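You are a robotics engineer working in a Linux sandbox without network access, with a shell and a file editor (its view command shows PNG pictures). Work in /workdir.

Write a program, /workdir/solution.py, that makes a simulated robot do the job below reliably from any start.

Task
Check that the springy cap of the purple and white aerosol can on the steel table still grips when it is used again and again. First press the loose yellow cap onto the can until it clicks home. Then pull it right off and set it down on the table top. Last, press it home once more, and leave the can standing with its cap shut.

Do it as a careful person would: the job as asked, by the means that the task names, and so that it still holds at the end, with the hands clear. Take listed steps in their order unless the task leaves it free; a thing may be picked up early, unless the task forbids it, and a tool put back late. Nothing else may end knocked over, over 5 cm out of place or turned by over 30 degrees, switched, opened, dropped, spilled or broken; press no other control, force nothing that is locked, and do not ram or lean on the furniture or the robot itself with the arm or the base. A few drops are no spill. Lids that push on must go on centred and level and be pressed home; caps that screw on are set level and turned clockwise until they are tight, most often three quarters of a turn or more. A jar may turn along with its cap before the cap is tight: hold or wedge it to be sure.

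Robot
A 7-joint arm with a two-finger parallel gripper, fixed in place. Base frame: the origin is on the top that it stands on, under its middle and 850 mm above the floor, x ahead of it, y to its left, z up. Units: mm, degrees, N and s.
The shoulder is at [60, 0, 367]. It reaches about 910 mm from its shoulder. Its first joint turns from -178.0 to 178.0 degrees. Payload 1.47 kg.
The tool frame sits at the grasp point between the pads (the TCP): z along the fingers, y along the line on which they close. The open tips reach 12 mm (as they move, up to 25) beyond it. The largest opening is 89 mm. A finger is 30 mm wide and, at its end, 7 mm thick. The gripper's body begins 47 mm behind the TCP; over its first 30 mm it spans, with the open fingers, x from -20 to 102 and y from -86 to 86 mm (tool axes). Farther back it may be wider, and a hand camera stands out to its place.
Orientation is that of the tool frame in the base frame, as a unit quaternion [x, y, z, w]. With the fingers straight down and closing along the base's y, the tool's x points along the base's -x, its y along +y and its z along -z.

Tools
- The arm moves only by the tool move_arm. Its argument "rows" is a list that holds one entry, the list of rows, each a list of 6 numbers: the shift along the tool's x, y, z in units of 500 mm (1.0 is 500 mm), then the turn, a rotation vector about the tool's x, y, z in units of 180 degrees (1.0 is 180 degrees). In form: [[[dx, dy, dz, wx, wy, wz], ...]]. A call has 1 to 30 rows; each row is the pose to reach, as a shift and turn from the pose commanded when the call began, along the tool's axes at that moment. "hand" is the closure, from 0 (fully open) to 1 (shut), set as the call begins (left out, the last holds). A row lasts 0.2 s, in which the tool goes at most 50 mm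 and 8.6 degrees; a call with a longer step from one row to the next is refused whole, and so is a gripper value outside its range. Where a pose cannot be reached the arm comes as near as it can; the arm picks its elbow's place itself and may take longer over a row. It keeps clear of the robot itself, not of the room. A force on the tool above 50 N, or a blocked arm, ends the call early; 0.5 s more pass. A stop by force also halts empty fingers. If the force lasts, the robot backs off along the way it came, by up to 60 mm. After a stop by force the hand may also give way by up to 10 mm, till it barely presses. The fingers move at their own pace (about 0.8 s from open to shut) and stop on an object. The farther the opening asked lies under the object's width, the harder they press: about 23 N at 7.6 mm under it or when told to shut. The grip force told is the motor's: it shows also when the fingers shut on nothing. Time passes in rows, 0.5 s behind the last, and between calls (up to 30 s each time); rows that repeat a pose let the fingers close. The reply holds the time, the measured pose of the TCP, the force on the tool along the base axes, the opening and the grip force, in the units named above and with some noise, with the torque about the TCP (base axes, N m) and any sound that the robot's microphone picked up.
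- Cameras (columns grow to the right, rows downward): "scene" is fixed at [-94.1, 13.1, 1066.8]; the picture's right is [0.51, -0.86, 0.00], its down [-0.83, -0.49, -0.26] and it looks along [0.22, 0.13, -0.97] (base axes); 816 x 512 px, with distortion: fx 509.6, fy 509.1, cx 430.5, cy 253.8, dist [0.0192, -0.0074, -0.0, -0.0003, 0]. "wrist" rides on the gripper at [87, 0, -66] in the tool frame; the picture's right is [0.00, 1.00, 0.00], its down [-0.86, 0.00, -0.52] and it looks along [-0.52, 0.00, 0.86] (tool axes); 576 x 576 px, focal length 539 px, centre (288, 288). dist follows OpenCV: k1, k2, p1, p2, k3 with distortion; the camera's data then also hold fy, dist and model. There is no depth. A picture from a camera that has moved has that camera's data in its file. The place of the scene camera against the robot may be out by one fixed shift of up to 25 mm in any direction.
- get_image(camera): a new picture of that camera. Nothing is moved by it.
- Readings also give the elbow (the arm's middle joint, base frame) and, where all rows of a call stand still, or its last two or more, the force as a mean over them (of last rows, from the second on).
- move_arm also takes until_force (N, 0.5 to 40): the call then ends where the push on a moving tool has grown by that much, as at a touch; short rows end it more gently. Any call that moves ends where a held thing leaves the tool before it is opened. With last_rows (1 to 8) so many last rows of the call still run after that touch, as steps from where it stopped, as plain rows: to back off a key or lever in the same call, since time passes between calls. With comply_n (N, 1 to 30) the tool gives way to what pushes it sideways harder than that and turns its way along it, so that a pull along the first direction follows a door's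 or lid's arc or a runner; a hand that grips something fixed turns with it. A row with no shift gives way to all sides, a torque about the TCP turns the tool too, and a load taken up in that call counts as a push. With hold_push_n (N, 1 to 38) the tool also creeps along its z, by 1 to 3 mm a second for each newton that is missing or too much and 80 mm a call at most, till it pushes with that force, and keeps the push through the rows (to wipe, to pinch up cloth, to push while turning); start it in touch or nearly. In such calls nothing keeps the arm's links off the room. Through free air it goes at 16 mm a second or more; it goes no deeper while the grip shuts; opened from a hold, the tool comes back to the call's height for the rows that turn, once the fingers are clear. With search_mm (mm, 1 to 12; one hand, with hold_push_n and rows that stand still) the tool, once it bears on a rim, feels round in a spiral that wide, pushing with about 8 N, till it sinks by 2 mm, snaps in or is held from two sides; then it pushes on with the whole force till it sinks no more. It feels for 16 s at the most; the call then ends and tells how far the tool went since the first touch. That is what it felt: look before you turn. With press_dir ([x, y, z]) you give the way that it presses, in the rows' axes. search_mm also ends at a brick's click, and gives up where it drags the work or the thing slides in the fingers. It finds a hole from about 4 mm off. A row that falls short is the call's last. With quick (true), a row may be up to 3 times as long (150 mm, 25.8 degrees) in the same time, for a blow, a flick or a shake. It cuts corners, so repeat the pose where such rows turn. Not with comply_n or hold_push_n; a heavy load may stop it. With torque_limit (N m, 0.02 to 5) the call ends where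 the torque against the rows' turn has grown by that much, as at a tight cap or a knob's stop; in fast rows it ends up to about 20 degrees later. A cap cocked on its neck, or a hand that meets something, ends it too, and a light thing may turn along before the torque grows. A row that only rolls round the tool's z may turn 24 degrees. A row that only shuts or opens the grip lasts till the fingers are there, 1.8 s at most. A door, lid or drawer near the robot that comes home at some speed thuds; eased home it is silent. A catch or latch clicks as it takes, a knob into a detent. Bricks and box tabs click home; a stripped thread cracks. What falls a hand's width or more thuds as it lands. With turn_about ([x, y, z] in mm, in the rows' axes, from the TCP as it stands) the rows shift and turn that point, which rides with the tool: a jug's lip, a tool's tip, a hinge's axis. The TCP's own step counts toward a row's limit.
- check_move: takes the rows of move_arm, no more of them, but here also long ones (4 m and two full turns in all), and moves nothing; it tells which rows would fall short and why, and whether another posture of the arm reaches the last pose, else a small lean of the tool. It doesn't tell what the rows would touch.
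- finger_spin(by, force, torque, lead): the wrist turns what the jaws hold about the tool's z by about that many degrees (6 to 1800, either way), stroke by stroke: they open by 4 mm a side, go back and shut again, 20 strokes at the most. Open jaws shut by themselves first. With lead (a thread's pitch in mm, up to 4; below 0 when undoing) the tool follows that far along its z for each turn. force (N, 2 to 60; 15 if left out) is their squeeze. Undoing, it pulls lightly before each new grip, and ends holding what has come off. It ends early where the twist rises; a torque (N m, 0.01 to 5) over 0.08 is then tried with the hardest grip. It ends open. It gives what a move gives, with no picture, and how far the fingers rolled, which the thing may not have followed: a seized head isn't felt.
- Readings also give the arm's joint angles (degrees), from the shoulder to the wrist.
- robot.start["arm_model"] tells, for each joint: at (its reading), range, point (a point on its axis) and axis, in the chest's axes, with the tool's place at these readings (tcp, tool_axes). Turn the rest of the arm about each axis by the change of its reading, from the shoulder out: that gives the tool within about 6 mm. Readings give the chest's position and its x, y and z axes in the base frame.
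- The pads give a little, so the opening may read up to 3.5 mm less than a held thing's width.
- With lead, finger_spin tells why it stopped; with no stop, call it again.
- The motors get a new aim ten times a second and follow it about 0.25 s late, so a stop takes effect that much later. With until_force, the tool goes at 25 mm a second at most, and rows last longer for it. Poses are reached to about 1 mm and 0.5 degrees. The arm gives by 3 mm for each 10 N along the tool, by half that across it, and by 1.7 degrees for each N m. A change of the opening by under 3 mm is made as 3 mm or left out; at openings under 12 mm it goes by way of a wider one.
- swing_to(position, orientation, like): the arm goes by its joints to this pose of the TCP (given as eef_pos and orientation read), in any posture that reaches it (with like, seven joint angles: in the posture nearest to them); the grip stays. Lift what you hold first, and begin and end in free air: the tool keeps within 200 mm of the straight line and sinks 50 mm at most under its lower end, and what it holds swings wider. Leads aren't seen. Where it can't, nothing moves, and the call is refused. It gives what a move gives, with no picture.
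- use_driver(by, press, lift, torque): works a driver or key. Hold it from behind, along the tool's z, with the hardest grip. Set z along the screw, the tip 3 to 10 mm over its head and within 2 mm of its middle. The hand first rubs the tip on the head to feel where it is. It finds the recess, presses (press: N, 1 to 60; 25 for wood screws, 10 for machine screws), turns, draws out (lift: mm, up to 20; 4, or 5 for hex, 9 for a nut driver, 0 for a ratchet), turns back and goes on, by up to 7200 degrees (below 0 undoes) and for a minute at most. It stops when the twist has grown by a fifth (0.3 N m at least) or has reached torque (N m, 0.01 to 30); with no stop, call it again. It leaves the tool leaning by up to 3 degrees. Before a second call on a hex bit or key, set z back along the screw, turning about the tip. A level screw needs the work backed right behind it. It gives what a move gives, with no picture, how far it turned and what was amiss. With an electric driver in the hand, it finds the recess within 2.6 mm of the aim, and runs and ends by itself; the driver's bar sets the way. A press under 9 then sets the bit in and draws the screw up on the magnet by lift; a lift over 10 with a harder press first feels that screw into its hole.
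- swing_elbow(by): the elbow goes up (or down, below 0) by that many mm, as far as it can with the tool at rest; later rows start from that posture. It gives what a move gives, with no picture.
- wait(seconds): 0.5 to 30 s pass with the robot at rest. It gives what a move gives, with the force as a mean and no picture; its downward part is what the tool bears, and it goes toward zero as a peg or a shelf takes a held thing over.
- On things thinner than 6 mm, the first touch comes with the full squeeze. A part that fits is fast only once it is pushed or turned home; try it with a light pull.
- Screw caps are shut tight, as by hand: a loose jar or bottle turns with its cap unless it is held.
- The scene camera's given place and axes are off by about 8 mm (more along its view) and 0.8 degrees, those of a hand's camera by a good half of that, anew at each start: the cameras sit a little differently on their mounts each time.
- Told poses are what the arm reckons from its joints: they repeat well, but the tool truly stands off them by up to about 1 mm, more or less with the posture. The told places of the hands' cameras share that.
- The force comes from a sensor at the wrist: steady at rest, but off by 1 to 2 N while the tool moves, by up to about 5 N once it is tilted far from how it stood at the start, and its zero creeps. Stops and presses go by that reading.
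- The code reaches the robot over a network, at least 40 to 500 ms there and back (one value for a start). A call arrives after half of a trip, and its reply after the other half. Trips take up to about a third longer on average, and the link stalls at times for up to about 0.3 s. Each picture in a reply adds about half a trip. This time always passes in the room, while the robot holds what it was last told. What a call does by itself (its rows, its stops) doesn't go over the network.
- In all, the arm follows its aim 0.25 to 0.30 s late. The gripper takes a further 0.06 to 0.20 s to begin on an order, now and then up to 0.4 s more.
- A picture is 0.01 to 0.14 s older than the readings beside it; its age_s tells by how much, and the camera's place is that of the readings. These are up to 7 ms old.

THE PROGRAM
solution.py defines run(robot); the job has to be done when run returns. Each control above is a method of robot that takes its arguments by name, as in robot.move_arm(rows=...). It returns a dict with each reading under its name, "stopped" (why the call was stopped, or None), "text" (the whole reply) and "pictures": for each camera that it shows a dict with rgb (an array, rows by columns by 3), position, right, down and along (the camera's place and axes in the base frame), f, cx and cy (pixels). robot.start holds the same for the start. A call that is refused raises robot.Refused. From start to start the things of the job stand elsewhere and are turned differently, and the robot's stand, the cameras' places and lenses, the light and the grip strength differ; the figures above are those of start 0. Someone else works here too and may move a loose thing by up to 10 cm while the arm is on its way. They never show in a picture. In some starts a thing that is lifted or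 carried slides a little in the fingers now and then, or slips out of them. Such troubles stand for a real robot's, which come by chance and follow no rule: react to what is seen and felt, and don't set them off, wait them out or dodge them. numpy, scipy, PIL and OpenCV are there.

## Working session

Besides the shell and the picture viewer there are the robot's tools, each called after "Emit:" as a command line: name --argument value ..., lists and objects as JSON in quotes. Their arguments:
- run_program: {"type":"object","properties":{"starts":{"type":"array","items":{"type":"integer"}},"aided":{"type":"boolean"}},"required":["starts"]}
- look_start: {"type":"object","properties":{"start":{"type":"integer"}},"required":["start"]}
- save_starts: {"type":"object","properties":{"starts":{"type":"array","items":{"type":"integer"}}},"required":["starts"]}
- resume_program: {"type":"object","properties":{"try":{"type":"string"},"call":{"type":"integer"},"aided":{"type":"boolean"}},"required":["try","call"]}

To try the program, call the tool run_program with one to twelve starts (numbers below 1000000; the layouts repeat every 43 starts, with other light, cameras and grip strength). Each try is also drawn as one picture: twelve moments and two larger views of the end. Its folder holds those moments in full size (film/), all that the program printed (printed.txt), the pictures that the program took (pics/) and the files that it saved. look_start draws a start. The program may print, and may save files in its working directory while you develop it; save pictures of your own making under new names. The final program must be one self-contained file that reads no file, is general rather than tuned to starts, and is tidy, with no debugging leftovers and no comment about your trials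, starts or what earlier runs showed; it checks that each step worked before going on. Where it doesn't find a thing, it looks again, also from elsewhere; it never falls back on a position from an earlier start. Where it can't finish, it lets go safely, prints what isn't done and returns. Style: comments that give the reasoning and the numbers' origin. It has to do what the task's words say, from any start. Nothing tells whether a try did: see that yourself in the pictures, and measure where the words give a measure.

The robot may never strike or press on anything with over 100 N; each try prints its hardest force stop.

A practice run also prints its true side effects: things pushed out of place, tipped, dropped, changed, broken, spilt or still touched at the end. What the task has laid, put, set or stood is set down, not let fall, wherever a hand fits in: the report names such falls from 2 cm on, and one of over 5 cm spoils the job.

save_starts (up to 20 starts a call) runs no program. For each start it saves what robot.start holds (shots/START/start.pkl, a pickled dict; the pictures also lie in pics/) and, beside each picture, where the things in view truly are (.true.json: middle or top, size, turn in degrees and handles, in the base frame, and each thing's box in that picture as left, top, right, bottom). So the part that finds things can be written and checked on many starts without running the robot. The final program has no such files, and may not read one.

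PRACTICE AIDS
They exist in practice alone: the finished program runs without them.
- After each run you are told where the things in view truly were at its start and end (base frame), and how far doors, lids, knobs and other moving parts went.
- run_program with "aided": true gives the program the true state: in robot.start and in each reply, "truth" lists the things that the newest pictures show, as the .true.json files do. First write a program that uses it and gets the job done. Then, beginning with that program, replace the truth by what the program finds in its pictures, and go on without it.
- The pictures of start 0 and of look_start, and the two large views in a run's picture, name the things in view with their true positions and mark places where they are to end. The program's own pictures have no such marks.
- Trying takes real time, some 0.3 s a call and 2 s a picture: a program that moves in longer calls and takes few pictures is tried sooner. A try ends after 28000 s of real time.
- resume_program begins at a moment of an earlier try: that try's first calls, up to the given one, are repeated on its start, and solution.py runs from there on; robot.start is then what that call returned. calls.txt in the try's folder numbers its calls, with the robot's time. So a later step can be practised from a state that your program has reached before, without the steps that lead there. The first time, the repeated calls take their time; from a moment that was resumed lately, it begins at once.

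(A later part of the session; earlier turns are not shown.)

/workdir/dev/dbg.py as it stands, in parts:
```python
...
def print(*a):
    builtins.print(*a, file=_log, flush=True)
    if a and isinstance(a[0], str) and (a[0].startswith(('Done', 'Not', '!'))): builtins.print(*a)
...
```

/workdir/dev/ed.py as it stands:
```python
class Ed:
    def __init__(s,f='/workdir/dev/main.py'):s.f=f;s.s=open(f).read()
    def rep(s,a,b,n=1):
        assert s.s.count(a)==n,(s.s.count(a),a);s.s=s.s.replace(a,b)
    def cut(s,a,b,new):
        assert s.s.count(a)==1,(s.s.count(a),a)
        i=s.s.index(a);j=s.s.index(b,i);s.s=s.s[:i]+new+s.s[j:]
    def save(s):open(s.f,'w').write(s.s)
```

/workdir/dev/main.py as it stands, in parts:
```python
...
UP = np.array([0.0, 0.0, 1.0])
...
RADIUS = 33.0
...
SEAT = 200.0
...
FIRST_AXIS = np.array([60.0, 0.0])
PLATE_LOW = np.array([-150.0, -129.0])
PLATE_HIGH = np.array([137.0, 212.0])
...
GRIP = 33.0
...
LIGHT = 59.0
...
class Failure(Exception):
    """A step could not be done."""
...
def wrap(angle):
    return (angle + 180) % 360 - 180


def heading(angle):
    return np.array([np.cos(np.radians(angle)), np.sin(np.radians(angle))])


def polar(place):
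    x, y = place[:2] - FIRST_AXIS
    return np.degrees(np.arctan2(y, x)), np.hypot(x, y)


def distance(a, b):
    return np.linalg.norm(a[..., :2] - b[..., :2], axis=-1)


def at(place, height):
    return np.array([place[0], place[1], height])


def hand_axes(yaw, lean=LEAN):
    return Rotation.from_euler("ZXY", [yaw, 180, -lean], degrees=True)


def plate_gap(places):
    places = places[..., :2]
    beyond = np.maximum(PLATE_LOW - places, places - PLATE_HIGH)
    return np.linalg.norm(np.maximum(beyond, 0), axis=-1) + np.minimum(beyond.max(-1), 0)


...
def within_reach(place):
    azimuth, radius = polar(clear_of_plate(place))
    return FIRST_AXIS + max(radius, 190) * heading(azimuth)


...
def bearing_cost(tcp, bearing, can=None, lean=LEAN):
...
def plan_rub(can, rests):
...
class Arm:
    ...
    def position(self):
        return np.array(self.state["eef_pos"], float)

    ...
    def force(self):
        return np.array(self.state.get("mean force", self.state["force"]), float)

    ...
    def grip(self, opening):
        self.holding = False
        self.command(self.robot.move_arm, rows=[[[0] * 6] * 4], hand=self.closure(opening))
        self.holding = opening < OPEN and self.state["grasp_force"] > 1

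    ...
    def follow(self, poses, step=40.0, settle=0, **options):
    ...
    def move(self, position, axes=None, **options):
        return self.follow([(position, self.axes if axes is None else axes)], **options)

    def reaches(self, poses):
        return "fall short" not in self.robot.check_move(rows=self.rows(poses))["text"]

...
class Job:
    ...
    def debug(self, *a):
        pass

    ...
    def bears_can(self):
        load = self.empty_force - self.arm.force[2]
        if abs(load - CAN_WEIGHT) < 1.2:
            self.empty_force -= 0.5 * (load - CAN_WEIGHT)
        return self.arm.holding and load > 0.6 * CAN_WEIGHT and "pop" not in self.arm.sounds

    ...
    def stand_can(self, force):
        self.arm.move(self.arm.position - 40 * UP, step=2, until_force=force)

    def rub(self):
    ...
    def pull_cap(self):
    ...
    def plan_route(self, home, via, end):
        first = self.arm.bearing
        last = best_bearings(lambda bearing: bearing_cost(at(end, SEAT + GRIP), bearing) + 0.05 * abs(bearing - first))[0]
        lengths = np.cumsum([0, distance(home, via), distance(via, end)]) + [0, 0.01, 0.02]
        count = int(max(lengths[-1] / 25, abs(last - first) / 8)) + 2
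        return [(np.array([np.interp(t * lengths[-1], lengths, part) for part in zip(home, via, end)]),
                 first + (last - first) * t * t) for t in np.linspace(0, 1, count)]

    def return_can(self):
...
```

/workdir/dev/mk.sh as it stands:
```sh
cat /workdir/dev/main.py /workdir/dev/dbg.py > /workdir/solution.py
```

```bash
cd /workdir; cat runs/070*/printed.txt | head -30; grep -n "rub" runs/070*/log.txt | head -60 | cut -c1-200; cat dev/x3.py dev/p.py
```

```text
yaw 0 -0.1/5.3 -0.2/5.2 POP
yaw 0 -0.1/5.3 -0.2/5.1 0.4/5.8 POP
yaw 0 -0.1/5.2 0.0/5.2 -0.1/5.2 POP
yaw 0 -0.2/5.3 0.0/5.3 0.6/5.3 POP
yaw 0 0.0/5.1 -0.0/5.0 -0.2/5.1 POP
yaw 0 0.0/5.2 0.0/5.0 POP
97:70 t101 pull_cap/rub/stand_can [ 104.4 -168.1  234. ] F [-0.2  0.2 -4.9] w 65.6 g 27.0  stopped in row 7: the force on the tool changed by as much as wa 
98:71 t102 pull_cap/rub [ 103.9 -168.1  238.3] F [ 0.   0.2 -4.9] w 65.6 g 27.5   
99:72 t106 pull_cap/rub [ 104.5 -168.1  239.6] F [-0.1  0.2 -4.9] w 65.6 g 27.2   
100:73 t107 pull_cap/rub [ 104.2 -163.7  238.8] F [ 0.  -0.1 -5. ] w 65.6 g 28.0   
101:74 t108 pull_cap/rub [ 104.1 -162.7  252.2] F [-0.1  0.3 -5.3] w 65.6 g 27.2   
102:75 t110 pull_cap/rub [ 104.8 -169.   240. ] F [ 0.1  0.2 -5. ] w 65.6 g 27.3   
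103:76 t111 pull_cap/rub [ 104.4 -161.7  238.8] F [ 0.   0.1 -5. ] w 65.6 g 27.8   
104:77 t113 pull_cap/rub [ 104.2 -159.6  252.8] F [-0.1  0.4 -5.2] w 65.6 g 27.3   
105:78 t114 pull_cap/rub [ 104.5 -166.9  238.9] F [ 0.3  0.6 -4.6] w 65.6 g 27.4   
106:79 t116 pull_cap/rub [ 104.7 -158.4  239.1] F [ 0.2 -1.  -4.4] w 65.6 g 27.2   
107:80 t118 pull_cap/rub [ 104.3 -157.9  253.1] F [-0.1  0.2 -0.2] w 65.6 g 27.1   ['heard: pop']
135:99 t145 pull_cap/rub/stand_can [ 103.7 -168.4  233.4] F [ 0.1  0.2 -5. ] w 65.1 g 26.3  stopped in row 7: the force on the tool changed by as much as wa 
136:100 t146 pull_cap/rub [ 103.7 -169.1  237.8] F [-0.2  0.3 -5.2] w 65.1 g 26.4   
137:101 t150 pull_cap/rub [ 103.5 -167.5  238.8] F [-0.   0.1 -5. ] w 65.1 g 26.3   
138:102 t151 pull_cap/rub [ 103.6 -164.   237.9] F [ 0.1 -0.1 -5. ] w 65.1 g 26.3   
139:103 t152 pull_cap/rub [ 104.  -163.6  252.4] F [ 0.1  0.2 -5.3] w 65.1 g 26.1   
140:104 t154 pull_cap/rub [ 103.5 -169.1  238.5] F [ 0.1  0.3 -4.9] w 65.1 g 26.0   
141:105 t156 pull_cap/rub [ 104.  -160.8  238.4] F [ 0.1  0.  -5. ] w 65.1 g 26.0   
142:106 t157 pull_cap/rub [ 103.2 -161.1  252.8] F [ 0.1  0.3 -5.1] w 65.1 g 26.0   
143:107 t159 pull_cap/rub [ 103.9 -166.3  237.8] F [ 0.1  0.3 -5. ] w 65.1 g 26.3   
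144:108 t160 pull_cap/rub [ 103.7 -158.4  238.5] F [ 0.2 -0.4 -4.9] w 65.1 g 26.4   
145:109 t162 pull_cap/rub [ 103.2 -159.2  252.4] F [-0.2 -0.3 -5.8] w 65.1 g 26.6   
146:110 t163 pull_cap/rub [ 104.1 -163.7  238.7] F [ 0.1  0.3 -5.1] w 65.1 g 26.5   
147:111 t165 pull_cap/rub [ 103.6 -157.   238.9] F [ 0.3 -1.6 -4.4] w 65.1 g 26.0   
148:112 t166 pull_cap/rub [ 104.2 -155.5  251.8] F [ 0.   0.3 -0.4] w 65.1 g 26.4   ['heard: pop']
176:131 t194 pull_cap/rub/stand_can [ 104.2 -169.5  233.2] F [-0.1  0.2 -3.1] w 65.1 g 26.7  stopped in row 7: the force on the tool changed by as much as wa 
177:132 t195 pull_cap/rub [ 104.  -169.8  238.1] F [-0.1  0.2 -5.1] w 65.1 g 26.5   
178:133 t199 pull_cap/rub [ 104.9 -169.1  238.6] F [-0.1  0.1 -5.1] w 65.1 g 26.0   
179:134 t200 pull_cap/rub [ 103.6 -164.9  237.7] F [ 0.1  0.  -5. ] w 65.1 g 26.3   
180:135 t201 pull_cap/rub [ 104.7 -164.3  252.8] F [ 0.1  0.2 -5.2] w 65.1 g 26.2   
181:136 t203 pull_cap/rub [ 104.  -170.4  237.3] F [ 0.3  0.2 -4.8] w 65.1 g 26.3   
182:137 t204 pull_cap/rub [ 103.9 -161.8  238.3] F [ 0.1  0.1 -5.2] w 65.1 g 26.6   
183:138 t206 pull_cap/rub [ 104.7 -162.2  252.7] F [ 0.2  0.1 -5.2] w 65.1 g 26.7   
184:139 t208 pull_cap/rub [ 104.  -167.4  238.6] F [-0.1 -0.3 -4.9] w 65.1 g 26.5   
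185:140 t209 pull_cap/rub [ 104.2 -159.8  237.9] F [ 0.1  0.  -5.1] w 65.1 g 26.0   
186:141 t211 pull_cap/rub [ 103.7 -159.2  252.2] F [-0.1  0.2 -5.2] w 65.1 g 25.6   
187:142 t212 pull_cap/rub [ 104.8 -165.1  237.7] F [ 0.1  0.2 -4.9] w 65.1 g 26.5   
188:143 t214 pull_cap/rub [ 104.1 -157.3  238.6] F [ 0.2 -0.3 -4.8] w 65.1 g 25.8   
189:144 t215 pull_cap/rub [ 104.5 -157.3  252.2] F [ 0.2  0.1 -0.2] w 65.1 g 26.2   ['heard: pop']
217:163 t243 pull_cap/rub/stand_can [ 104.4 -169.   233. ] F [ 0.   0.3 -3.1] w 64.5 g 25.5  stopped in row 7: the force on the tool changed by as much as wa 
218:164 t244 pull_cap/rub [ 103.8 -169.   237.6] F [ 0.2  0.4 -5.2] w 64.5 g 25.2   
219:165 t247 pull_cap/rub [ 104.7 -169.2  238.4] F [ 0.1  0.1 -5. ] w 64.5 g 24.9   
220:166 t248 pull_cap/rub [ 104.3 -164.2  237.5] F [ 0.4  0.3 -5.2] w 64.5 g 25.3   
221:167 t250 pull_cap/rub [ 104.7 -163.9  252.5] F [ 0.2  0.3 -5.3] w 64.5 g 25.2   
222:168 t252 pull_cap/rub [ 104.1 -169.7  238.1] F [ 0.2  0.4 -4.9] w 64.5 g 25.5   
223:169 t253 pull_cap/rub [ 104.4 -161.5  238.1] F [ 0.2  0.  -5.1] w 64.5 g 25.4   
224:170 t255 pull_cap/rub [ 104.8 -161.1  251.2] F [ 0.2  0.1 -5.3] w 64.5 g 25.4   
225:171 t256 pull_cap/rub [ 104.  -168.2  238.6] F [ 0.   0.3 -4.9] w 64.5 g 25.3   
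226:172 t258 pull_cap/rub [ 104.5 -158.6  238. ] F [ 0.2 -0.8 -5.1] w 64.5 g 24.7   
227:173 t259 pull_cap/rub [ 104.8 -159.6  252.3] F [ 0.2 -0.5 -5.3] w 64.5 g 25.3   
228:174 t261 pull_cap/rub [ 104.1 -164.1  237.2] F [ 0.1  0.3 -4.9] w 64.5 g 24.7   
229:175 t262 pull_cap/rub [ 104.8 -158.   238.4] F [ 0.4 -2.5 -4.2] w 64.5 g 24.8   
230:176 t264 pull_cap/rub [ 104.7 -156.   252.1] F [ 0.2  0.1 -0.4] w 64.5 g 25.6   ['heard: pop']
258:195 t292 pull_cap/rub/stand_can [ 104.1 -169.5  233.9] F [ 0.1 -0.3 -4.8] w 64.5 g 25.5  stopped in row 7: the force on the tool changed by as much as wa 
259:196 t293 pull_cap/rub [ 103.7 -169.4  238.8] F [ 0.2  0.1 -5.1] w 64.5 g 25.6   
260:197 t296 pull_cap/rub [ 105.  -169.4  239. ] F [-0.   0.2 -5. ] w 64.5 g 25.8   
261:198 t298 pull_cap/rub [ 103.6 -164.5  238.9] F [ 0.1  0.  -5. ] w 64.5 g 25.2   
262:199 t299 pull_cap/rub [ 104.3 -164.1  252.7] F [ 0.1  0.2 -5.1] w 64.5 g 25.7   
263:200 t301 pull_cap/rub [ 103.8 -170.7  239.1] F [ 0.1  0.2 -4.9] w 64.5 g 25.6   
264:201 t302 pull_cap/rub [ 104.7 -162.1  238.4] F [ 0.2  0.1 -5.1] w 64.5 g 25.9   

# experiment: pull and press repeatedly at the rub spot
LIMIT = 5000
def run(robot):
    robot = Spy(robot); job = Job(robot); job.can = np.array(CAN0, float); job.homes = [np.array(HOME0, float), job.can.copy()]
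    for k in range(TRIALS):
        job.pull_cap(); job.press_cap()
CAN0=(109,-220);HOME0=(280,0);ROUNDS=6;YAWS=(0,180);STEP=3
```

```bash
cd /workdir/dev; cp main.py main_v6a.py; cat > e1.py <<'EOF'
from ed import Ed
e=Ed()
e.cut('def plan_rub(can, rests):','# ---------------------------------------------------------------- seeing','''def route_between(corners, first, last):
    lengths = np.cumsum(np.r_[0, distance(corners[1:], corners[:-1]) + 0.01])
    count = int(max(lengths[-1] / 25, abs(last - first) / 8)) + 2
    return [(np.array([np.interp(t * lengths[-1], lengths, part) for part in corners.T]), first + (last - first) * t * t)
            for t in np.linspace(0, 1, count)]


def routes_to_plate(can, first, rests):
    azimuth, radius = polar(can)
    via = FIRST_AXIS + min(radius, 240) * heading(azimuth)
    options = []
    for side, along in ((0, 1), (90, 0), (-90, 0)):
        normal = heading(side)
        for slide in np.linspace(PLATE_LOW[along] + 12, PLATE_HIGH[along] - 12, 20):
            spot = np.clip(1000 * normal, PLATE_LOW, PLATE_HIGH) + (RADIUS + 7) * normal
            spot[along] = slide
            way = np.linspace(via, spot, 30)
            crowding = min(12 * k + max(0, 110 - distance(spot, rest)) for k, rest in enumerate(rests))
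            cost = (distance(via, spot) + 20 * max(0, RADIUS + 5 - plate_gap(way[3:]).min())
                    + 20 * max(0, 155 - polar(spot)[1]) + 5 * crowding)
            for turn in (-105, -90, -75, 75, 90, 105):
                last = wrap(side + turn - polar(spot)[0])
                options.append((cost + bearing_cost(at(spot, SEAT + GRIP), last) + 0.2 * abs(last - first)
                                + abs(abs(turn) - 90), spot, last, normal))
    for _, spot, last, normal in sorted(options, key=lambda option: option[0])[:60]:
        yield route_between(np.array([can, via, spot]), first, last), normal


''')
e.cut('    def rub(self):','    def pull_cap(self):','''    def rub(self):
        arm, inward = self.arm, -at(self.normal, 0)
        self.stand_can(4)
        start, axes = arm.position + 4 * UP, hand_axes(arm.yaw)
        arm.move(start, axes, step=2.2, settle=3)
        free = arm.force
        for depth in np.arange(5, 26, 2.5):
            low = start + depth * inward
            high = low + 13 * UP
            if not arm.follow([(low, axes), (high, axes)], step=2.8, settle=2) or not self.bears_can():
                return
            push = (free - arm.force) @ inward
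            self.debug("push", "%.1f %.1f %.1f" % (depth, 0, push))
            if not arm.follow([(high - 6 * inward, axes), (low - 6 * inward, axes)], step=5) or not self.bears_can():
                return
            if push > 5:
                break
        arm.move(start, axes, step=4)

''')
e.rep('''                self.homes[1] = within_reach(arm.position)
                via, spot, self.normal = plan_rub(arm.position[:2], self.homes)
                self.route = self.plan_route(arm.position[:2], via, spot + 7 * self.normal)
                self.can_bearing = arm.bearing
''','''                self.plan_route()
''')
e.cut('    def plan_route(self, home, via, end):','    def return_can(self):','''    def plan_route(self):
        arm = self.arm
        self.homes[1], self.can_bearing = within_reach(arm.position), arm.bearing
        for route, normal in routes_to_plate(arm.position[:2], arm.bearing, self.homes):
            poses = [(at(place, SEAT + GRIP), hand_axes(polar(place)[0] + bearing)) for place, bearing in route[::-2]]
            if arm.reaches(poses[::-1] + [(poses[0][0] - at(20 * normal, 0), poses[0][1])]):
                self.route, self.normal = route, normal
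                self.debug("route", "%s %.0f -> %s %.0f" % (route[0] + route[-1]))
                return
        raise Failure("the can cannot be brought to the stand's edge")

''')
e.rep('''            if arm.move(tcp, hand_axes(yaw, lean), until_force=8):
                arm.grip(LIGHT - 4 * by_ends)
''','''            free = arm.force
            if arm.move(tcp, hand_axes(yaw, lean), until_force=8, settle=2) and arm.force[2] - free[2] < 2:
                arm.grip(LIGHT - 4 * by_ends)
''')
e.rep('''            arm.move(at(tcp[:2] + 0.6 * offset * heading(yaw), floor + 95), hand_axes(yaw, lean))
''','''            arm.move(at(tcp[:2] + 0.6 * offset * heading(yaw), floor + 95), hand_axes(yaw, lean), settle=2)
''')
e.save()
EOF
python3 e1.py; sh mk.sh; python3 -c "
import time,main as m,numpy as np
for can,cap,first in (((68,-224),(198,-198),90),((109,-220),(280,0),90),((300,50),(280,-60),-120),((250,200),(300,100),-120),((0,-260),(100,-260),100)):
    t=time.time();g=m.routes_to_plate(np.array(can,float),first,[np.array(cap,float),np.array(can,float)])
    for k in range(4):
        r,n=next(g);print(can,len(r),r[-1][0].round(),round(r[-1][1]),n.round(),round(time.time()-t,2))
"
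```

```text
(68, -224) 4 [  83. -169.] 67 [ 0. -1.] 0.02
(68, -224) 4 [  70. -169.] 72 [ 0. -1.] 0.02
(68, -224) 5 [  97. -169.] 63 [ 0. -1.] 0.02
(68, -224) 4 [  83. -169.] 82 [ 0. -1.] 0.02
(109, -220) 4 [ 125. -169.] 69 [ 0. -1.] 0.02
(109, -220) 4 [ 111. -169.] 73 [ 0. -1.] 0.02
(109, -220) 5 [ 111. -169.] 58 [ 0. -1.] 0.02
(109, -220) 5 [  97. -169.] 63 [ 0. -1.] 0.02
(300, 50) 22 [177. 117.] 45 [1. 0.] 0.02
(300, 50) 22 [177. 133.] 41 [1. 0.] 0.02
(300, 50) 20 [177. 117.] 30 [1. 0.] 0.02
(300, 50) 21 [177. 150.] 38 [1. 0.] 0.02
(250, 200) 21 [177. 167.] 35 [1. 0.] 0.02
(250, 200) 21 [177. 150.] 38 [1. 0.] 0.02
(250, 200) 19 [177. 167.] 20 [1. 0.] 0.02
(250, 200) 5 [177. 200.] -135 [1. 0.] 0.02
(0, -260) 23 [   0. -169.] -71 [ 0. -1.] 0.02
(0, -260) 22 [ -13. -169.] -67 [ 0. -1.] 0.02
(0, -260) 22 [ -27. -169.] -63 [ 0. -1.] 0.02
(0, -260) 21 [   0. -169.] -56 [ 0. -1.] 0.02
```

Emit:
run_program --starts '[21,18,13,37,19,24]' --aided true

```text
start 21: the program ran to its end; ended at 178 s after 109 calls; force stops 0; side effects: none; picture: runs/072_start21/film.png
truly, at the start (base frame, mm): aerosol can middle [66.0, -222.0, 115.0], turned -57.0 degrees; steel side table top [83.0, -158.0, 0.0], turned -135.0 degrees; lever of the door to the golf den middle [-113.0, -602.0, 92.0], turned to -0.0 degrees (shut 0.0, open 40.0)
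truly, at the end (base frame, mm): aerosol can middle [68.0, -219.0, 115.0], turned -57.0 degrees; steel side table top [83.0, -158.0, 0.0], turned -135.0 degrees; lid middle [68.0, -219.0, 230.0], turned -168.0 degrees; white hand towel middle [322.0, -311.0, 272.0], its own corners [[385.0, -246.0, 73.0], [261.0, -384.0, 75.0], [261.0, -387.0, 106.0], [393.0, -253.0, 107.0]], 5% lying open; nail brush middle [247.0, -318.0, 15.0], turned -135.0 degrees
truly, parts that move: lever of the door to the golf den turns from 0 (shut) to 40 (open) degrees: -0 at the start, -0 to -0 on the way, -0 at the end
Done

start 18: the program ran to its end; ended at 233 s after 156 calls; force stops 0; side effects: none; picture: runs/072_start18/film.png
truly, at the start (base frame, mm): aerosol can middle [107.0, -221.0, 115.0], turned -34.0 degrees; steel side table top [170.0, -53.0, 0.0], turned -90.0 degrees; lever of the door to the golf den middle [345.0, -505.0, 92.0], turned to -0.0 degrees (shut 0.0, open 40.0)
truly, at the end (base frame, mm): aerosol can middle [108.0, -221.0, 115.0], turned -36.0 degrees; steel side table top [170.0, -53.0, 0.0], turned -90.0 degrees; lid middle [108.0, -221.0, 230.0], turned -178.0 degrees; white hand towel middle [448.0, 7.0, 272.0], its own corners [[447.0, 98.0, 73.0], [456.0, -87.0, 75.0], [458.0, -90.0, 107.0], [457.0, 98.0, 107.0]], 5% lying open; lever of the door to the golf den middle [345.0, -505.0, 92.0], turned to -0.0 degrees (shut 0.0, open 40.0)
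truly, parts that move: lever of the door to the golf den turns from 0 (shut) to 40 (open) degrees: -0 at the start, -0 to -0 on the way, -0 at the end; paper roll of the paper towel holder turns from 0 (shut) to 360 (open) degrees: 0 at the start, 0 to 0 on the way, 0 at the end
Done

start 13: the program ran to its end; ended at 418 s after 214 calls; force stops 0; side effects: tile foam can was pushed out of place; picture: runs/072_start13/film.png
truly, at the start (base frame, mm): aerosol can middle [108.0, -194.0, 115.0], turned -58.0 degrees; steel side table top [170.0, -53.0, 0.0], turned -90.0 degrees; white hand towel middle [448.0, 7.0, 272.0], its own corners [[447.0, 98.0, 73.0], [455.0, -87.0, 75.0], [457.0, -90.0, 107.0], [457.0, 98.0, 107.0]], 5% lying open; lever of the door to the golf den middle [345.0, -505.0, 92.0], turned to -0.0 degrees (shut 0.0, open 40.0)
truly, at the end (base frame, mm): aerosol can middle [118.0, -160.0, 115.0], turned 16.0 degrees; steel side table top [170.0, -53.0, 0.0], turned -90.0 degrees; white hand towel middle [448.0, 7.0, 272.0], its own corners [[447.0, 98.0, 73.0], [455.0, -87.0, 75.0], [457.0, -90.0, 107.0], [457.0, 98.0, 107.0]], 5% lying open; lid middle [280.0, -27.0, 30.0], turned -9.0 degrees; nail brush middle [400.0, -50.0, 15.0], turned -90.0 degrees
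truly, parts that move: lever of the door to the golf den turns from 0 (shut) to 40 (open) degrees: -0 at the start, -0 to -0 on the way, -0 at the end; cold lever of the sink tap turns from 0 (shut) to 80 (open) degrees: 0 at the start, 0 to 0 on the way, 0 at the end
Not done: the cap could not be stood upright

start 37: the program ran to its end; ended at 180 s after 112 calls; force stops 0; side effects: tile foam can was pushed out of place; picture: runs/072_start37/film.png
truly, at the start (base frame, mm): aerosol can middle [234.0, -48.0, 115.0], turned -63.0 degrees; steel side table top [170.0, -3.0, 0.0], turned -90.0 degrees; white hand towel middle [448.0, 57.0, 272.0], its own corners [[447.0, 148.0, 73.0], [456.0, -37.0, 75.0], [458.0, -40.0, 107.0], [457.0, 148.0, 107.0]], 5% lying open; nail brush middle [400.0, 0.0, 15.0], turned -90.0 degrees; lid middle [280.0, 50.0, 30.0], turned -90.0 degrees; lever of the door to the golf den middle [345.0, -455.0, 92.0], turned to -0.0 degrees (shut 0.0, open 40.0)
truly, at the end (base frame, mm): lid middle [128.0, 79.0, 33.0], turned 11.0 degrees; lever of the door to the golf den middle [345.0, -455.0, 92.0], turned to -0.0 degrees (shut 0.0, open 40.0)
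truly, parts that move: lever of the door to the golf den turns from 0 (shut) to 40 (open) degrees: -0 at the start, -0 to -0 on the way, -0 at the end
Not done: the cap cannot be found

start 19: the program ran to its end; ended at 206 s after 112 calls; force stops 0; side effects: none; picture: runs/072_start19/film.png
truly, at the start (base frame, mm): aerosol can middle [230.0, 190.0, 115.0], turned -138.0 degrees; white hand towel middle [240.0, 393.0, 272.0], its own corners [[176.0, 456.0, 73.0], [313.0, 332.0, 75.0], [317.0, 331.0, 107.0], [183.0, 464.0, 107.0]], 5% lying open; paper roll of the paper towel holder middle [201.0, 393.0, 826.0], turned to 0.0 degrees (shut 0.0, open 360.0)
truly, at the end (base frame, mm): aerosol can middle [229.0, 186.0, 115.0], turned -141.0 degrees; lid middle [229.0, 186.0, 230.0], turned 60.0 degrees; white hand towel middle [240.0, 393.0, 272.0], its own corners [[176.0, 456.0, 73.0], [313.0, 332.0, 75.0], [317.0, 331.0, 107.0], [183.0, 464.0, 107.0]], 5% lying open; nail brush middle [247.0, 318.0, 15.0], turned -45.0 degrees; lever of the door to the golf den middle [531.0, -42.0, 92.0], turned to -0.0 degrees (shut 0.0, open 40.0)
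truly, parts that move: paper roll of the paper towel holder turns from 0 (shut) to 360 (open) degrees: 0 at the start, 0 to 0 on the way, 0 at the end; lever of the door to the golf den turns from 0 (shut) to 40 (open) degrees: -0 at the start, -0 to -0 on the way, -0 at the end
Done

start 24: the program ran to its end; ended at 166 s after 109 calls; force stops 0; side effects: none; picture: runs/072_start24/film.png
truly, at the start (base frame, mm): aerosol can middle [52.0, -185.0, 115.0], turned -105.0 degrees; steel side table top [83.0, -158.0, 0.0], turned -135.0 degrees; white hand towel middle [323.0, -310.0, 272.0], its own corners [[386.0, -245.0, 73.0], [263.0, -383.0, 74.0], [262.0, -387.0, 106.0], [394.0, -252.0, 108.0]], 5% lying open; lid middle [198.0, -198.0, 30.0], turned -135.0 degrees
truly, at the end (base frame, mm): aerosol can middle [53.0, -183.0, 115.0], turned -106.0 degrees; steel side table top [83.0, -158.0, 0.0], turned -135.0 degrees; lid middle [53.0, -183.0, 230.0], turned 92.0 degrees; white hand towel middle [322.0, -311.0, 272.0], its own corners [[386.0, -245.0, 73.0], [262.0, -383.0, 75.0], [261.0, -387.0, 106.0], [393.0, -252.0, 108.0]], 5% lying open
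Done
```

```bash
cd /workdir/dev; python3 brief.py 072; grep -h route ../runs/072*/log.txt; cut -c1-220 ../runs/072_start13/log.txt | sed -n 60,200p
```

```text
072_start13 t 418 pics 32 1:F ^ ^ 9:F 30:PRESS+ 55:pop@rub2 63:LOST@set_down_cap/lower_cap 69:F 89:TIP 109:TIP 125:TIP 138:thud@lower_cap[284, 6, 250] 138:LOST@pick_cap/set_down_cap/lower_cap 140:TIP 160:TIP 172:thud@go_over[285, 5, 270] 172:LOST@pick_cap/set_down_cap/lower_cap/go_over 174:TIP 177:F 194:TIP 210:TIP Not done: the cap could not be stood upright
072_start18 t 233 pics 24 1:F 5:F ^ ^ 28:PRESS+ 81:pop@rub3 109:PRESS+ 140:F 148:F Done
072_start19 t 206 pics 16 1:F 23:PRESS+ 55:pop@rub3 85:PRESS+ Done
072_start21 t 178 pics 16 2:F 7:CHE 26:PRESS+ 54:pop@rub4 69:CHE 88:PRESS+ Done
072_start24 t 166 pics 16 1:F ^ ^ 9:F 28:PRESS+ 35:CHE 36:CHE 37:CHE 38:CHE 59:pop@rub3 87:PRESS+ Done
072_start37 t 180 pics 43 1:F 5:F ^ ^ 12:F 15:F 18:F 37:PRESS+ 59:pop@rub2 67:LOST@set_down_cap/lower_cap 72:F 76:F 79:F 82:F 85:F 88:F 91:F 94:F 97:F 100:F 103:F 106:F 109:F Not done: the cap cannot be found
     route [ 108.1 -200.7] 2 -> [ 125. -169.] 69
     route [ 109.  -220.1] -71 -> [ 125. -169.] 69
     route [229.1 187.9] 140 -> [177.  166.6] 35
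     route [  68.4 -223.7] -2 -> [  28.1 -169. ] -64
35 pull_cap/plan_route/reaches CHECK would fall short: row 5, 6 (row 5: the arm would meet the robot's body; short by 7.0 mm and 27.0 degrees; another posture of the a
36 pull_cap/plan_route/reaches CHECK would fall short: row 4, 5, 6 (row 4: the arm would meet the robot's body; short by 2.0 mm and 3.0 degrees; another posture of the
37 pull_cap/plan_route/reaches CHECK would fall short: row 5, 6 (row 5: the arm would meet the robot's body; short by 4.0 mm and 24.0 degrees; another posture of the a
38 pull_cap/plan_route/reaches CHECK would fall short: row 4, 5, 6 (row 4: the arm would meet the robot's body; short by 8.0 mm and 15.0 degrees; another posture of th
     route [  54.2 -185.2] -1 -> [  83.5 -169. ] 67
     route [237.7 -42.6] -3 -> [ 177. -117.] -45
43 t70 pull_cap/carry [ 115.5 -186.8  242.9] F [ 0.6  0.  -5.7] w 64.4 g 24.4   
44 t71 pull_cap/carry [ 116.6 -182.7  243.1] F [ 0.3 -0.1 -5.7] w 64.4 g 25.1   
45 t72 pull_cap/carry [ 119.6 -179.3  243. ] F [ 0.4 -0.1 -5.5] w 64.4 g 24.6   
46 t73 pull_cap/carry [ 121.5 -176.8  243.9] F [ 0.5  0.  -5.4] w 64.4 g 24.4   
47 t74 pull_cap/carry [ 123.4 -172.3  242.6] F [ 0.4  0.1 -5.7] w 64.4 g 24.9   
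48 t76 pull_cap/carry [ 124.6 -168.9  242.8] F [ 0.5  0.  -5.8] w 64.4 g 24.5   
49 t78 pull_cap/rub/stand_can [ 124.9 -169.   233.4] F [ 0.2  0.4 -3.6] w 64.4 g 24.9  stopped in row 7: the force on the tool changed by as much as wa 
50 t79 pull_cap/rub [ 124.4 -168.9  237. ] F [ 0.5  0.3 -5.7] w 64.4 g 25.2   
51 t82 pull_cap/rub [ 125.3 -163.9  250.7] F [ 0.4  0.1 -5.8] w 64.4 g 25.3   
     push 5.0 0.0 0.2
52 t83 pull_cap/rub [ 124.9 -170.1  237.6] F [ 0.7  0.3 -5.7] w 64.4 g 24.5   
53 t86 pull_cap/rub [ 124.8 -161.6  250.2] F [ 0.5  0.5 -5.7] w 64.4 g 24.5   
     push 7.5 0.0 -0.2
54 t88 pull_cap/rub [ 124.8 -167.1  238. ] F [ 0.4 -0.1 -5.5] w 64.4 g 24.2   
55 t91 pull_cap/rub [ 125.  -159.7  249.6] F [ 0.4  0.1 -0.7] w 64.4 g 24.6   ['heard: pop']
56 t92 pull_cap [ 125.3 -159.4  305.2] F [ 0.7  0.1 -1. ] w 64.4 g 16.9   
57 pull_cap/note PIC wrist [('aer', [118.0, -160.0, 115.0], 0), ('lid', [119.0, -160.0, 302.0], 0)]
     can [ 125.2 -161.4   -1. ] [-0.2 -0. ] sup [0.  0.5 0.3 0.6 0.8 0.7 0.6 0.4]
58 t94 set_down_cap/lower_cap/go_over/draw_in [ 125.2 -159.3  319.9] F [ 0.4  0.4 -1.1] w 64.4 g 17.4 [ 13 -85 -38 155 -39 116  -2]  
59 t96 set_down_cap/lower_cap/go_over/swing_to [263.2   4.5 320.1] F [0.1 0.1 0.1] w 64.4 g 17.0 [ 14 -53   0 158 -11  81 -56]  
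61 t97 set_down_cap/lower_cap/go_over [284.6   5.2 269.8] F [0.1 0.5 0.4] w 64.4 g 16.4 [ 13 -44  -2 162 -12  68 -54]  
62 set_down_cap/lower_cap PIC wrist [('aer', [118.0, -160.0, 115.0], 0), ('lid', [283.0, -1.0, 267.0], 0)]
     held [286.7   5.  236.1] [-0.2 -0.6] sup [1.  0.2 0.  0.3]
63 t105 set_down_cap/lower_cap [282.9   5.   92.3] F [0.2 0.5 0.4] w 57.6 g 0.0  stopped in row 8: the held thing left the tool; the commanded po 
64 t107 set_down_cap/lower_cap/grip [283.    4.9  92.3] F [0.1 0.4 0.3] w 54.4 g 0.1   
65 t109 set_down_cap/grip [283.    4.9  92.3] F [0.1 0.5 0.3] w 88.4 g 0.0   
66 t110 set_down_cap [283.1   5.5 139.6] F [0.2 0.3 0.1] w 88.8 g 0.1   
67 set_down_cap/note PIC wrist [('aer', [118.0, -160.0, 115.0], 0), ('lid', [254.0, -55.0, 33.0], 90)]
     can None
     cap 0.56 [268.7 -18.4  32.1] [-17.1 -54.7] sup [1.  0.9 0.  0.9]
68 t112 grip [283.2   5.5 139.4] F [0.2 0.3 0.1] w 88.8 g 0.0   
69 find PIC scene [('aer', [118.0, -160.0, 115.0], 0), ('lid', [254.0, -55.0, 33.0], 90)]
70 t114 find/draw_in [281.7   5.  320.3] F [0.2 0.8 0.1] w 88.4 g 0.1   
71 t116 find/swing_to [254.  94. 320.] F [0.1 0.2 0.5] w 88.4 g 0.0 [ 38 -54   0 159 -12  77 -75]  
72 find/note PIC wrist [('aer', [118.0, -160.0, 115.0], 0), ('lid', [254.0, -55.0, 33.0], 90)]
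     can None
     cap 0.82 [244.6 -72.4  33. ] [16.8 54.8] sup [1.  1.  0.1 0.9]
73 t119 pick_cap/grasp_cap/go_over/swing_to [235.5 -39.6 319.5] F [ 0.8  0.5 -1. ] w 88.4 g 0.0 [ -8 -51  -4 156  -2  87   7]  
75 t120 pick_cap/grasp_cap/go_over [253.2 -44.1 270.4] F [ 0.6  0.3 -0.6] w 88.8 g 0.0 [ -8 -44  -5 161  -2  75   6]  
76 t126 pick_cap/grasp_cap [253.1 -43.9 139.6] F [ 0.5  0.1 -0.9] w 88.8 g 0.0   
77 pick_cap/grasp_cap/note PIC wrist [('aer', [118.0, -160.0, 115.0], 0), ('lid', [254.0, -55.0, 33.0], 90)]
     can None
     cap 1.02 [251.8 -86.7  33. ] [17.3 54.6] sup [0.  0.9 0.9 1. ]
78 t128 pick_cap/grasp_cap [261.4 -57.8  95.6] F [ 1.1  0.  -0.9] w 88.8 g 0.1   
79 t131 pick_cap/grasp_cap [261.  -58.3  50.4] F [ 0.7  0.1 -0.8] w 88.4 g 0.0   
80 t133 pick_cap/grasp_cap/grip [261.  -58.3  50.7] F [ 0.7  0.3 -0.1] w 56.4 g 4.5   
81 t134 pick_cap/grasp_cap [260.9 -58.6  96.4] F [ 0.5  0.1 -1.1] w 56.4 g 4.9   
82 t137 pick_cap/set_down_cap/lower_cap/go_over/draw_in [232.5 -50.6 319.3] F [ 1.   0.1 -0.9] w 56.4 g 4.0 [ -9 -51  -6 156  -4  87   6]  
83 t139 pick_cap/set_down_cap/lower_cap/go_over/swing_to [268.8   5.1 320.1] F [ 0.5 -0.1 -0.7] w 56.4 g 3.8 [ -9 -53  -2 159  10  79  67]  
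85 t140 pick_cap/set_down_cap/lower_cap/go_over [285.8   4.4 270. ] F [ 0.4 -0.3 -0.6] w 56.4 g 3.7 [ -8 -46  -1 164  11  67  65]  
86 t149 pick_cap/set_down_cap/lower_cap [285.8   4.7  87.5] F [0.2 0.7 2. ] w 56.4 g 3.4   
87 t152 pick_cap/set_down_cap/lower_cap [286.2   4.9  51.1] F [0.1 0.6 1.9] w 56.0 g 3.7  stopped in row 9: the force on the tool changed by as much as wa 
88 t154 pick_cap/set_down_cap [281.5  26.2  39.9] F [1.2 0.8 3.5] w 56.4 g 4.3   
89 t156 pick_cap/set_down_cap/grip [281.2  26.1  39.7] F [0.3 0.8 2.1] w 88.8 g 0.0   
90 t159 pick_cap/set_down_cap [281.3  26.7 140.4] F [ 0.6  0.  -0.6] w 88.8 g 0.1   
91 pick_cap/set_down_cap/note PIC wrist [('aer', [118.0, -160.0, 115.0], 0), ('lid', [284.0, 16.0, 32.0], 90)]
     can None
     cap 0.99 [313.6  16.7  30.1] [-55.9 -12.5] sup [0.9 1.  0.9 0. ]
92 t161 pick_cap/grasp_cap/go_over/draw_in [281.   27.6 320.1] F [ 0.7 -0.4 -0.4] w 88.8 g 0.0 [ 39 -62 -34 157 -18  79 103]  
93 t164 pick_cap/grasp_cap/go_over/swing_to [240.    8.4 319.4] F [ 0.7  0.1 -0.5] w 88.8 g 0.0 [  5 -51   0 156  -2  87  -8]  
95 t166 pick_cap/grasp_cap/go_over [285.1   9.4 270.7] F [ 0.4  0.3 -0.5] w 88.8 g 0.0 [  5 -37   0 157  -2  72  -7]  
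96 t172 pick_cap/grasp_cap [284.8   9.7 139.7] F [ 0.2  0.2 -0.5] w 88.8 g 0.0   
97 pick_cap/grasp_cap/note PIC wrist [('aer', [118.0, -160.0, 115.0], 0), ('lid', [284.0, 16.0, 32.0], 90)]
     can None
     cap 0.59 [320.6  22.5  31.4] [-55.9 -12.5] sup [1.  0.6 0.1 0.9]
98 t174 pick_cap/grasp_cap [296.7  17.9  95.4] F [ 0.7  0.3 -0.8] w 88.8 g 0.0   
99 t177 pick_cap/grasp_cap [297.5  16.8  38.9] F [ 0.4  0.2 -0.5] w 88.8 g 0.2   
100 t179 pick_cap/grasp_cap/grip [297.5  16.9  39.2] F [0.5 0.4 0.2] w 60.8 g 4.1   
101 t180 pick_cap/grasp_cap [296.5  17.2  83.4] F [ 0.5  0.1 -0.6] w 60.8 g 4.0   
102 t183 pick_cap/set_down_cap/lower_cap/go_over/draw_in [239.9  14.1 319.9] F [ 0.6  0.3 -0.5] w 60.8 g 4.0 [  5 -51   1 156  -1  86  -7]  
103 t185 pick_cap/set_down_cap/lower_cap/go_over/swing_to [268.8   5.  320.2] F [0.3 0.4 0.3] w 60.8 g 4.4 [ 14 -53   0 159 -12  79 -65]  
105 t186 pick_cap/set_down_cap/lower_cap/go_over [284.8   4.9 270. ] F [0.2 0.1 0.4] w 60.8 g 4.3 [ 14 -46  -1 164 -13  68 -63]  
106 t194 pick_cap/set_down_cap/lower_cap [285.3   5.2  88.1] F [ 1.1 -0.6 -0.6] w 60.8 g 4.1   
107 t196 pick_cap/set_down_cap/lower_cap [284.8   5.5  58.4] F [ 1.1 -0.5 -0.9] w 60.8 g 3.9  stopped in row 8: the force on the tool changed by as much as wa 
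108 t199 pick_cap/set_down_cap [281.6 -16.2  46.2] F [ 0.8 -0.3  0.6] w 60.8 g 4.3   
109 t201 pick_cap/set_down_cap/grip [281.6 -16.2  46.2] F [ 1.1 -0.3 -0.3] w 88.8 g 0.0   
110 t204 pick_cap/set_down_cap [281.9 -16.2 140.6] F [-0.1  0.7  0.2] w 88.8 g 0.0   
111 pick_cap/set_down_cap/note PIC wrist [('aer', [118.0, -160.0, 115.0], 0), ('lid', [281.0, -32.0, 30.0], 180)]
     can None
     cap 0.40 [284.  -25.2  58.8] [-0.2  0.1] sup [0.1 0.8 1.  0.2]
113 t207 pick_cap/grasp_cap/go_over [283.8 -25.3 269.6] F [0.2 0.4 0.5] w 88.8 g 0.0 [  2 -44   1 162 -10  68 -56]  
114 t212 pick_cap/grasp_cap [284.2 -25.1 139.8] F [0.1 0.2 0.3] w 88.8 g 0.1   
115 pick_cap/grasp_cap/note PIC wrist [('aer', [118.0, -160.0, 115.0], 0), ('lid', [281.0, -32.0, 30.0], 180)]
     can None
     cap 0.39 [285.8 -26.   59. ] [0.1 0.1] sup [0.  0.9 1.  0.6]
116 t215 pick_cap/grasp_cap [286.  -25.7  95. ] F [ 0.2  0.3 -0.1] w 88.8 g 0.0   
117 t218 pick_cap/grasp_cap [285.4 -26.   51. ] F [0.1 0.1 0.1] w 88.8 g 0.0   
118 t220 pick_cap/grasp_cap/grip [285.5 -26.   51.5] F [0.2 0.  0.8] w 60.8 g 5.9   
119 t221 pick_cap/grasp_cap [285.3 -26.   95.5] F [ 0.4  0.3 -0.2] w 60.8 g 5.6   
121 t224 pick_cap/set_down_cap/lower_cap/go_over [285.    5.8 269.4] F [0.  0.  0.3] w 60.8 g 5.7 [  7 -47   5 164  -8  66 -67]  
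122 t232 pick_cap/set_down_cap/lower_cap [285.    3.8  89.2] F [ 1.2 -1.  -0.5] w 60.8 g 5.8   
123 t234 pick_cap/set_down_cap/lower_cap [284.8   4.3  64. ] F [ 1.2 -0.5 -0.6] w 60.8 g 5.7  stopped in row 7: the force on the tool changed by as much as wa 
124 t236 pick_cap/set_down_cap [281.2 -18.   53.2] F [ 0.4 -0.5  2.7] w 60.4 g 5.5   
125 t238 pick_cap/set_down_cap/grip [281.  -17.3  52.2] F [ 1.2 -0.7  0.2] w 88.8 g 0.1   
126 t242 pick_cap/set_down_cap [281.3 -16.9 140.3] F [-0.2  0.3  0.4] w 88.8 g 0.1   
127 pick_cap/set_down_cap/note PIC wrist [('aer', [118.0, -160.0, 115.0], 0), ('lid', [273.0, -35.0, 33.0], 90)]
     can None
     cap 0.97 [270.9 -56.8  31.6] [10.7 56.3] sup [1.  0.8 0.  0.9]
129 t245 pick_cap/grasp_cap/go_over [276.3 -28.1 269.7] F [0.1 0.2 0.3] w 88.8 g 0.1 [ 44 -60 -35 163 -39  83 -44]  
130 t251 pick_cap/grasp_cap [276.7 -28.1 140. ] F [-0.2  0.2  0.5] w 88.8 g 0.0   
131 pick_cap/grasp_cap/note PIC wrist [('aer', [118.0, -160.0, 115.0], 0), ('lid', [273.0, -35.0, 33.0], 90)]
     can None
     cap 0.97 [271.3 -57.2  31.8] [10.6 56.3] sup [1.  0.9 0.  0.8]
132 t253 pick_cap/grasp_cap [275.6 -33.3  95.3] F [0.4 0.4 0. ] w 88.8 g 0.0   
133 t256 pick_cap/grasp_cap [275.7 -33.7  38.9] F [-0.2  0.1  0.3] w 88.8 g 0.1   
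134 t258 pick_cap/grasp_cap/grip [275.9 -33.5  39.6] F [-0.5  0.2  3.2] w 61.2 g 7.0   
135 t260 pick_cap/grasp_cap [275.5 -33.6  83.1] F [0.3 0.  0.1] w 60.8 g 6.2   
137 t262 pick_cap/set_down_cap/lower_cap/go_over [284.8   5.7 270.5] F [0.1 0.1 0.5] w 60.8 g 5.4 [ 46 -53 -30 162 -34  78 -42]  
138 t264 pick_cap/set_down_cap/lower_cap [284.    5.7 249.9] F [-0.1  0.1 -0.1] w 58.4 g 0.2  stopped in row 1: the held thing left the tool; the commanded po ['heard: thud']
139 t265 pick_cap/set_down_cap/lower_cap/grip [284.1   5.7 250. ] F [-0.  -0.1  0.1] w 55.2 g 0.1   
140 t267 pick_cap/set_down_cap/grip [284.1   5.6 249.9] F [-0.  -0.1  0.2] w 88.8 g 0.1   
141 t268 pick_cap/set_down_cap [284.3   5.5 294.7] F [-0.1  0.1  0.5] w 88.8 g 0.1   
142 pick_cap/set_down_cap/note PIC wrist [('aer', [118.0, -160.0, 115.0], 0), ('lid', [252.0, -150.0, 32.0], 90)]
     can [ 121.4 -153.9   -2.5] [ 0.3 -0.1] sup [0.1 0.5 0.6 1.  0.4 0.1 0.1 1. ]
     seated None
     cap 0.66 [ 276.6 -119.7   30.6] [-37.9 -43. ] sup [0.8 0.9 0.5 1. ]
143 t270 pick_cap/grasp_cap/go_over/draw_in [283.9   6.3 320.3] F [0.  0.1 0.3] w 88.8 g 0.0 [ 47 -55 -26 155 -30  86 -44]  
144 t272 pick_cap/grasp_cap/go_over/swing_to [ 231.  -124.3  319.7] F [ 0.2  0.3 -0.2] w 88.8 g 0.0 [ -8 -55 -12 158 -21  82 -59]  
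146 t274 pick_cap/grasp_cap/go_over [ 257.2 -142.1  270.9] F [0.2 0.2 0.2] w 88.8 g 0.1 [ -8 -44 -16 161 -25  68 -58]  
147 t279 pick_cap/grasp_cap [ 257.5 -142.   139.9] F [0.1 0.  0.3] w 88.8 g 0.0   
148 pick_cap/grasp_cap/note PIC wrist [('aer', [118.0, -160.0, 115.0], 0), ('lid', [252.0, -150.0, 32.0], 90)]
     can None
     cap 0.74 [ 278.6 -123.7   31.3] [-38.3 -42.6] sup [1.  0.9 0.1 0.9]
149 t282 pick_cap/grasp_cap [ 261.6 -141.5   94.4] F [ 0.5  0.1 -0.1] w 88.8 g 0.0   
150 t285 pick_cap/grasp_cap [ 262.9 -141.9   39.7] F [0.1 0.  0.1] w 88.8 g 0.0   
151 t287 pick_cap/grasp_cap/grip [ 262.7 -141.5   39.7] F [-0.3  0.4  1.8] w 61.2 g 4.5   
152 t288 pick_cap/grasp_cap [ 262.4 -141.5   83.8] F [ 0.  -0.2 -0.2] w 60.8 g 4.2   
153 t290 pick_cap/set_down_cap/lower_cap/go_over/draw_in [ 233.6 -121.9  319.7] F [ 0.1  0.1 -0.1] w 60.8 g 4.0 [ -8 -54 -11 158 -20  82 -59]  
154 t292 pick_cap/set_down_cap/lower_cap/go_over/swing_to [268.9   4.9 319.8] F [ 0.2 -0.1  0.4] w 60.8 g 3.5 [ 14 -53   0 159 -12  79 -64]  
156 t293 pick_cap/set_down_cap/lower_cap/go_over [284.4   5.1 270. ] F [-0.1 -0.1  0.6] w 60.8 g 4.2 [ 14 -46  -2 164 -13  68 -63]  
157 t301 pick_cap/set_down_cap/lower_cap [286.3   4.2  87.9] F [ 1.  -0.9 -0.5] w 60.8 g 4.0   
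158 t303 pick_cap/set_down_cap/lower_cap [285.6   5.2  57.9] F [ 1.  -0.8 -0.6] w 60.8 g 4.7  stopped in row 8: the force on the tool changed by as much as wa 
159 t306 pick_cap/set_down_cap [282.8 -16.8  46.1] F [ 0.8 -0.9  1. ] w 60.8 g 4.4   
160 t308 pick_cap/set_down_cap/grip [282.8 -16.7  46.1] F [ 1.2 -0.6 -0.2] w 88.8 g 0.1   
161 t310 pick_cap/set_down_cap [282.6 -16.4 140. ] F [0.2 0.2 0.4] w 88.8 g 0.1   
162 pick_cap/set_down_cap/note PIC wrist [('aer', [118.0, -160.0, 115.0], 0), ('lid', [281.0, -27.0, 30.0], 180)]
     can None
     cap 0.38 [285.  -20.5  59. ] [-0.2  0.1] sup [0.  0.9 1.  0.1]
164 t313 pick_cap/grasp_cap/go_over [285.3 -19.8 270.4] F [-0.1  0.2  0.2] w 88.8 g 0.1 [  3 -44   2 162 -10  68 -56]  
165 t319 pick_cap/grasp_cap [285.7 -20.  140.1] F [0.2 0.  0.1] w 88.8 g 0.0   
166 pick_cap/grasp_cap/note PIC wrist [('aer', [118.0, -160.0, 115.0], 0), ('lid', [281.0, -27.0, 30.0], 180)]
```

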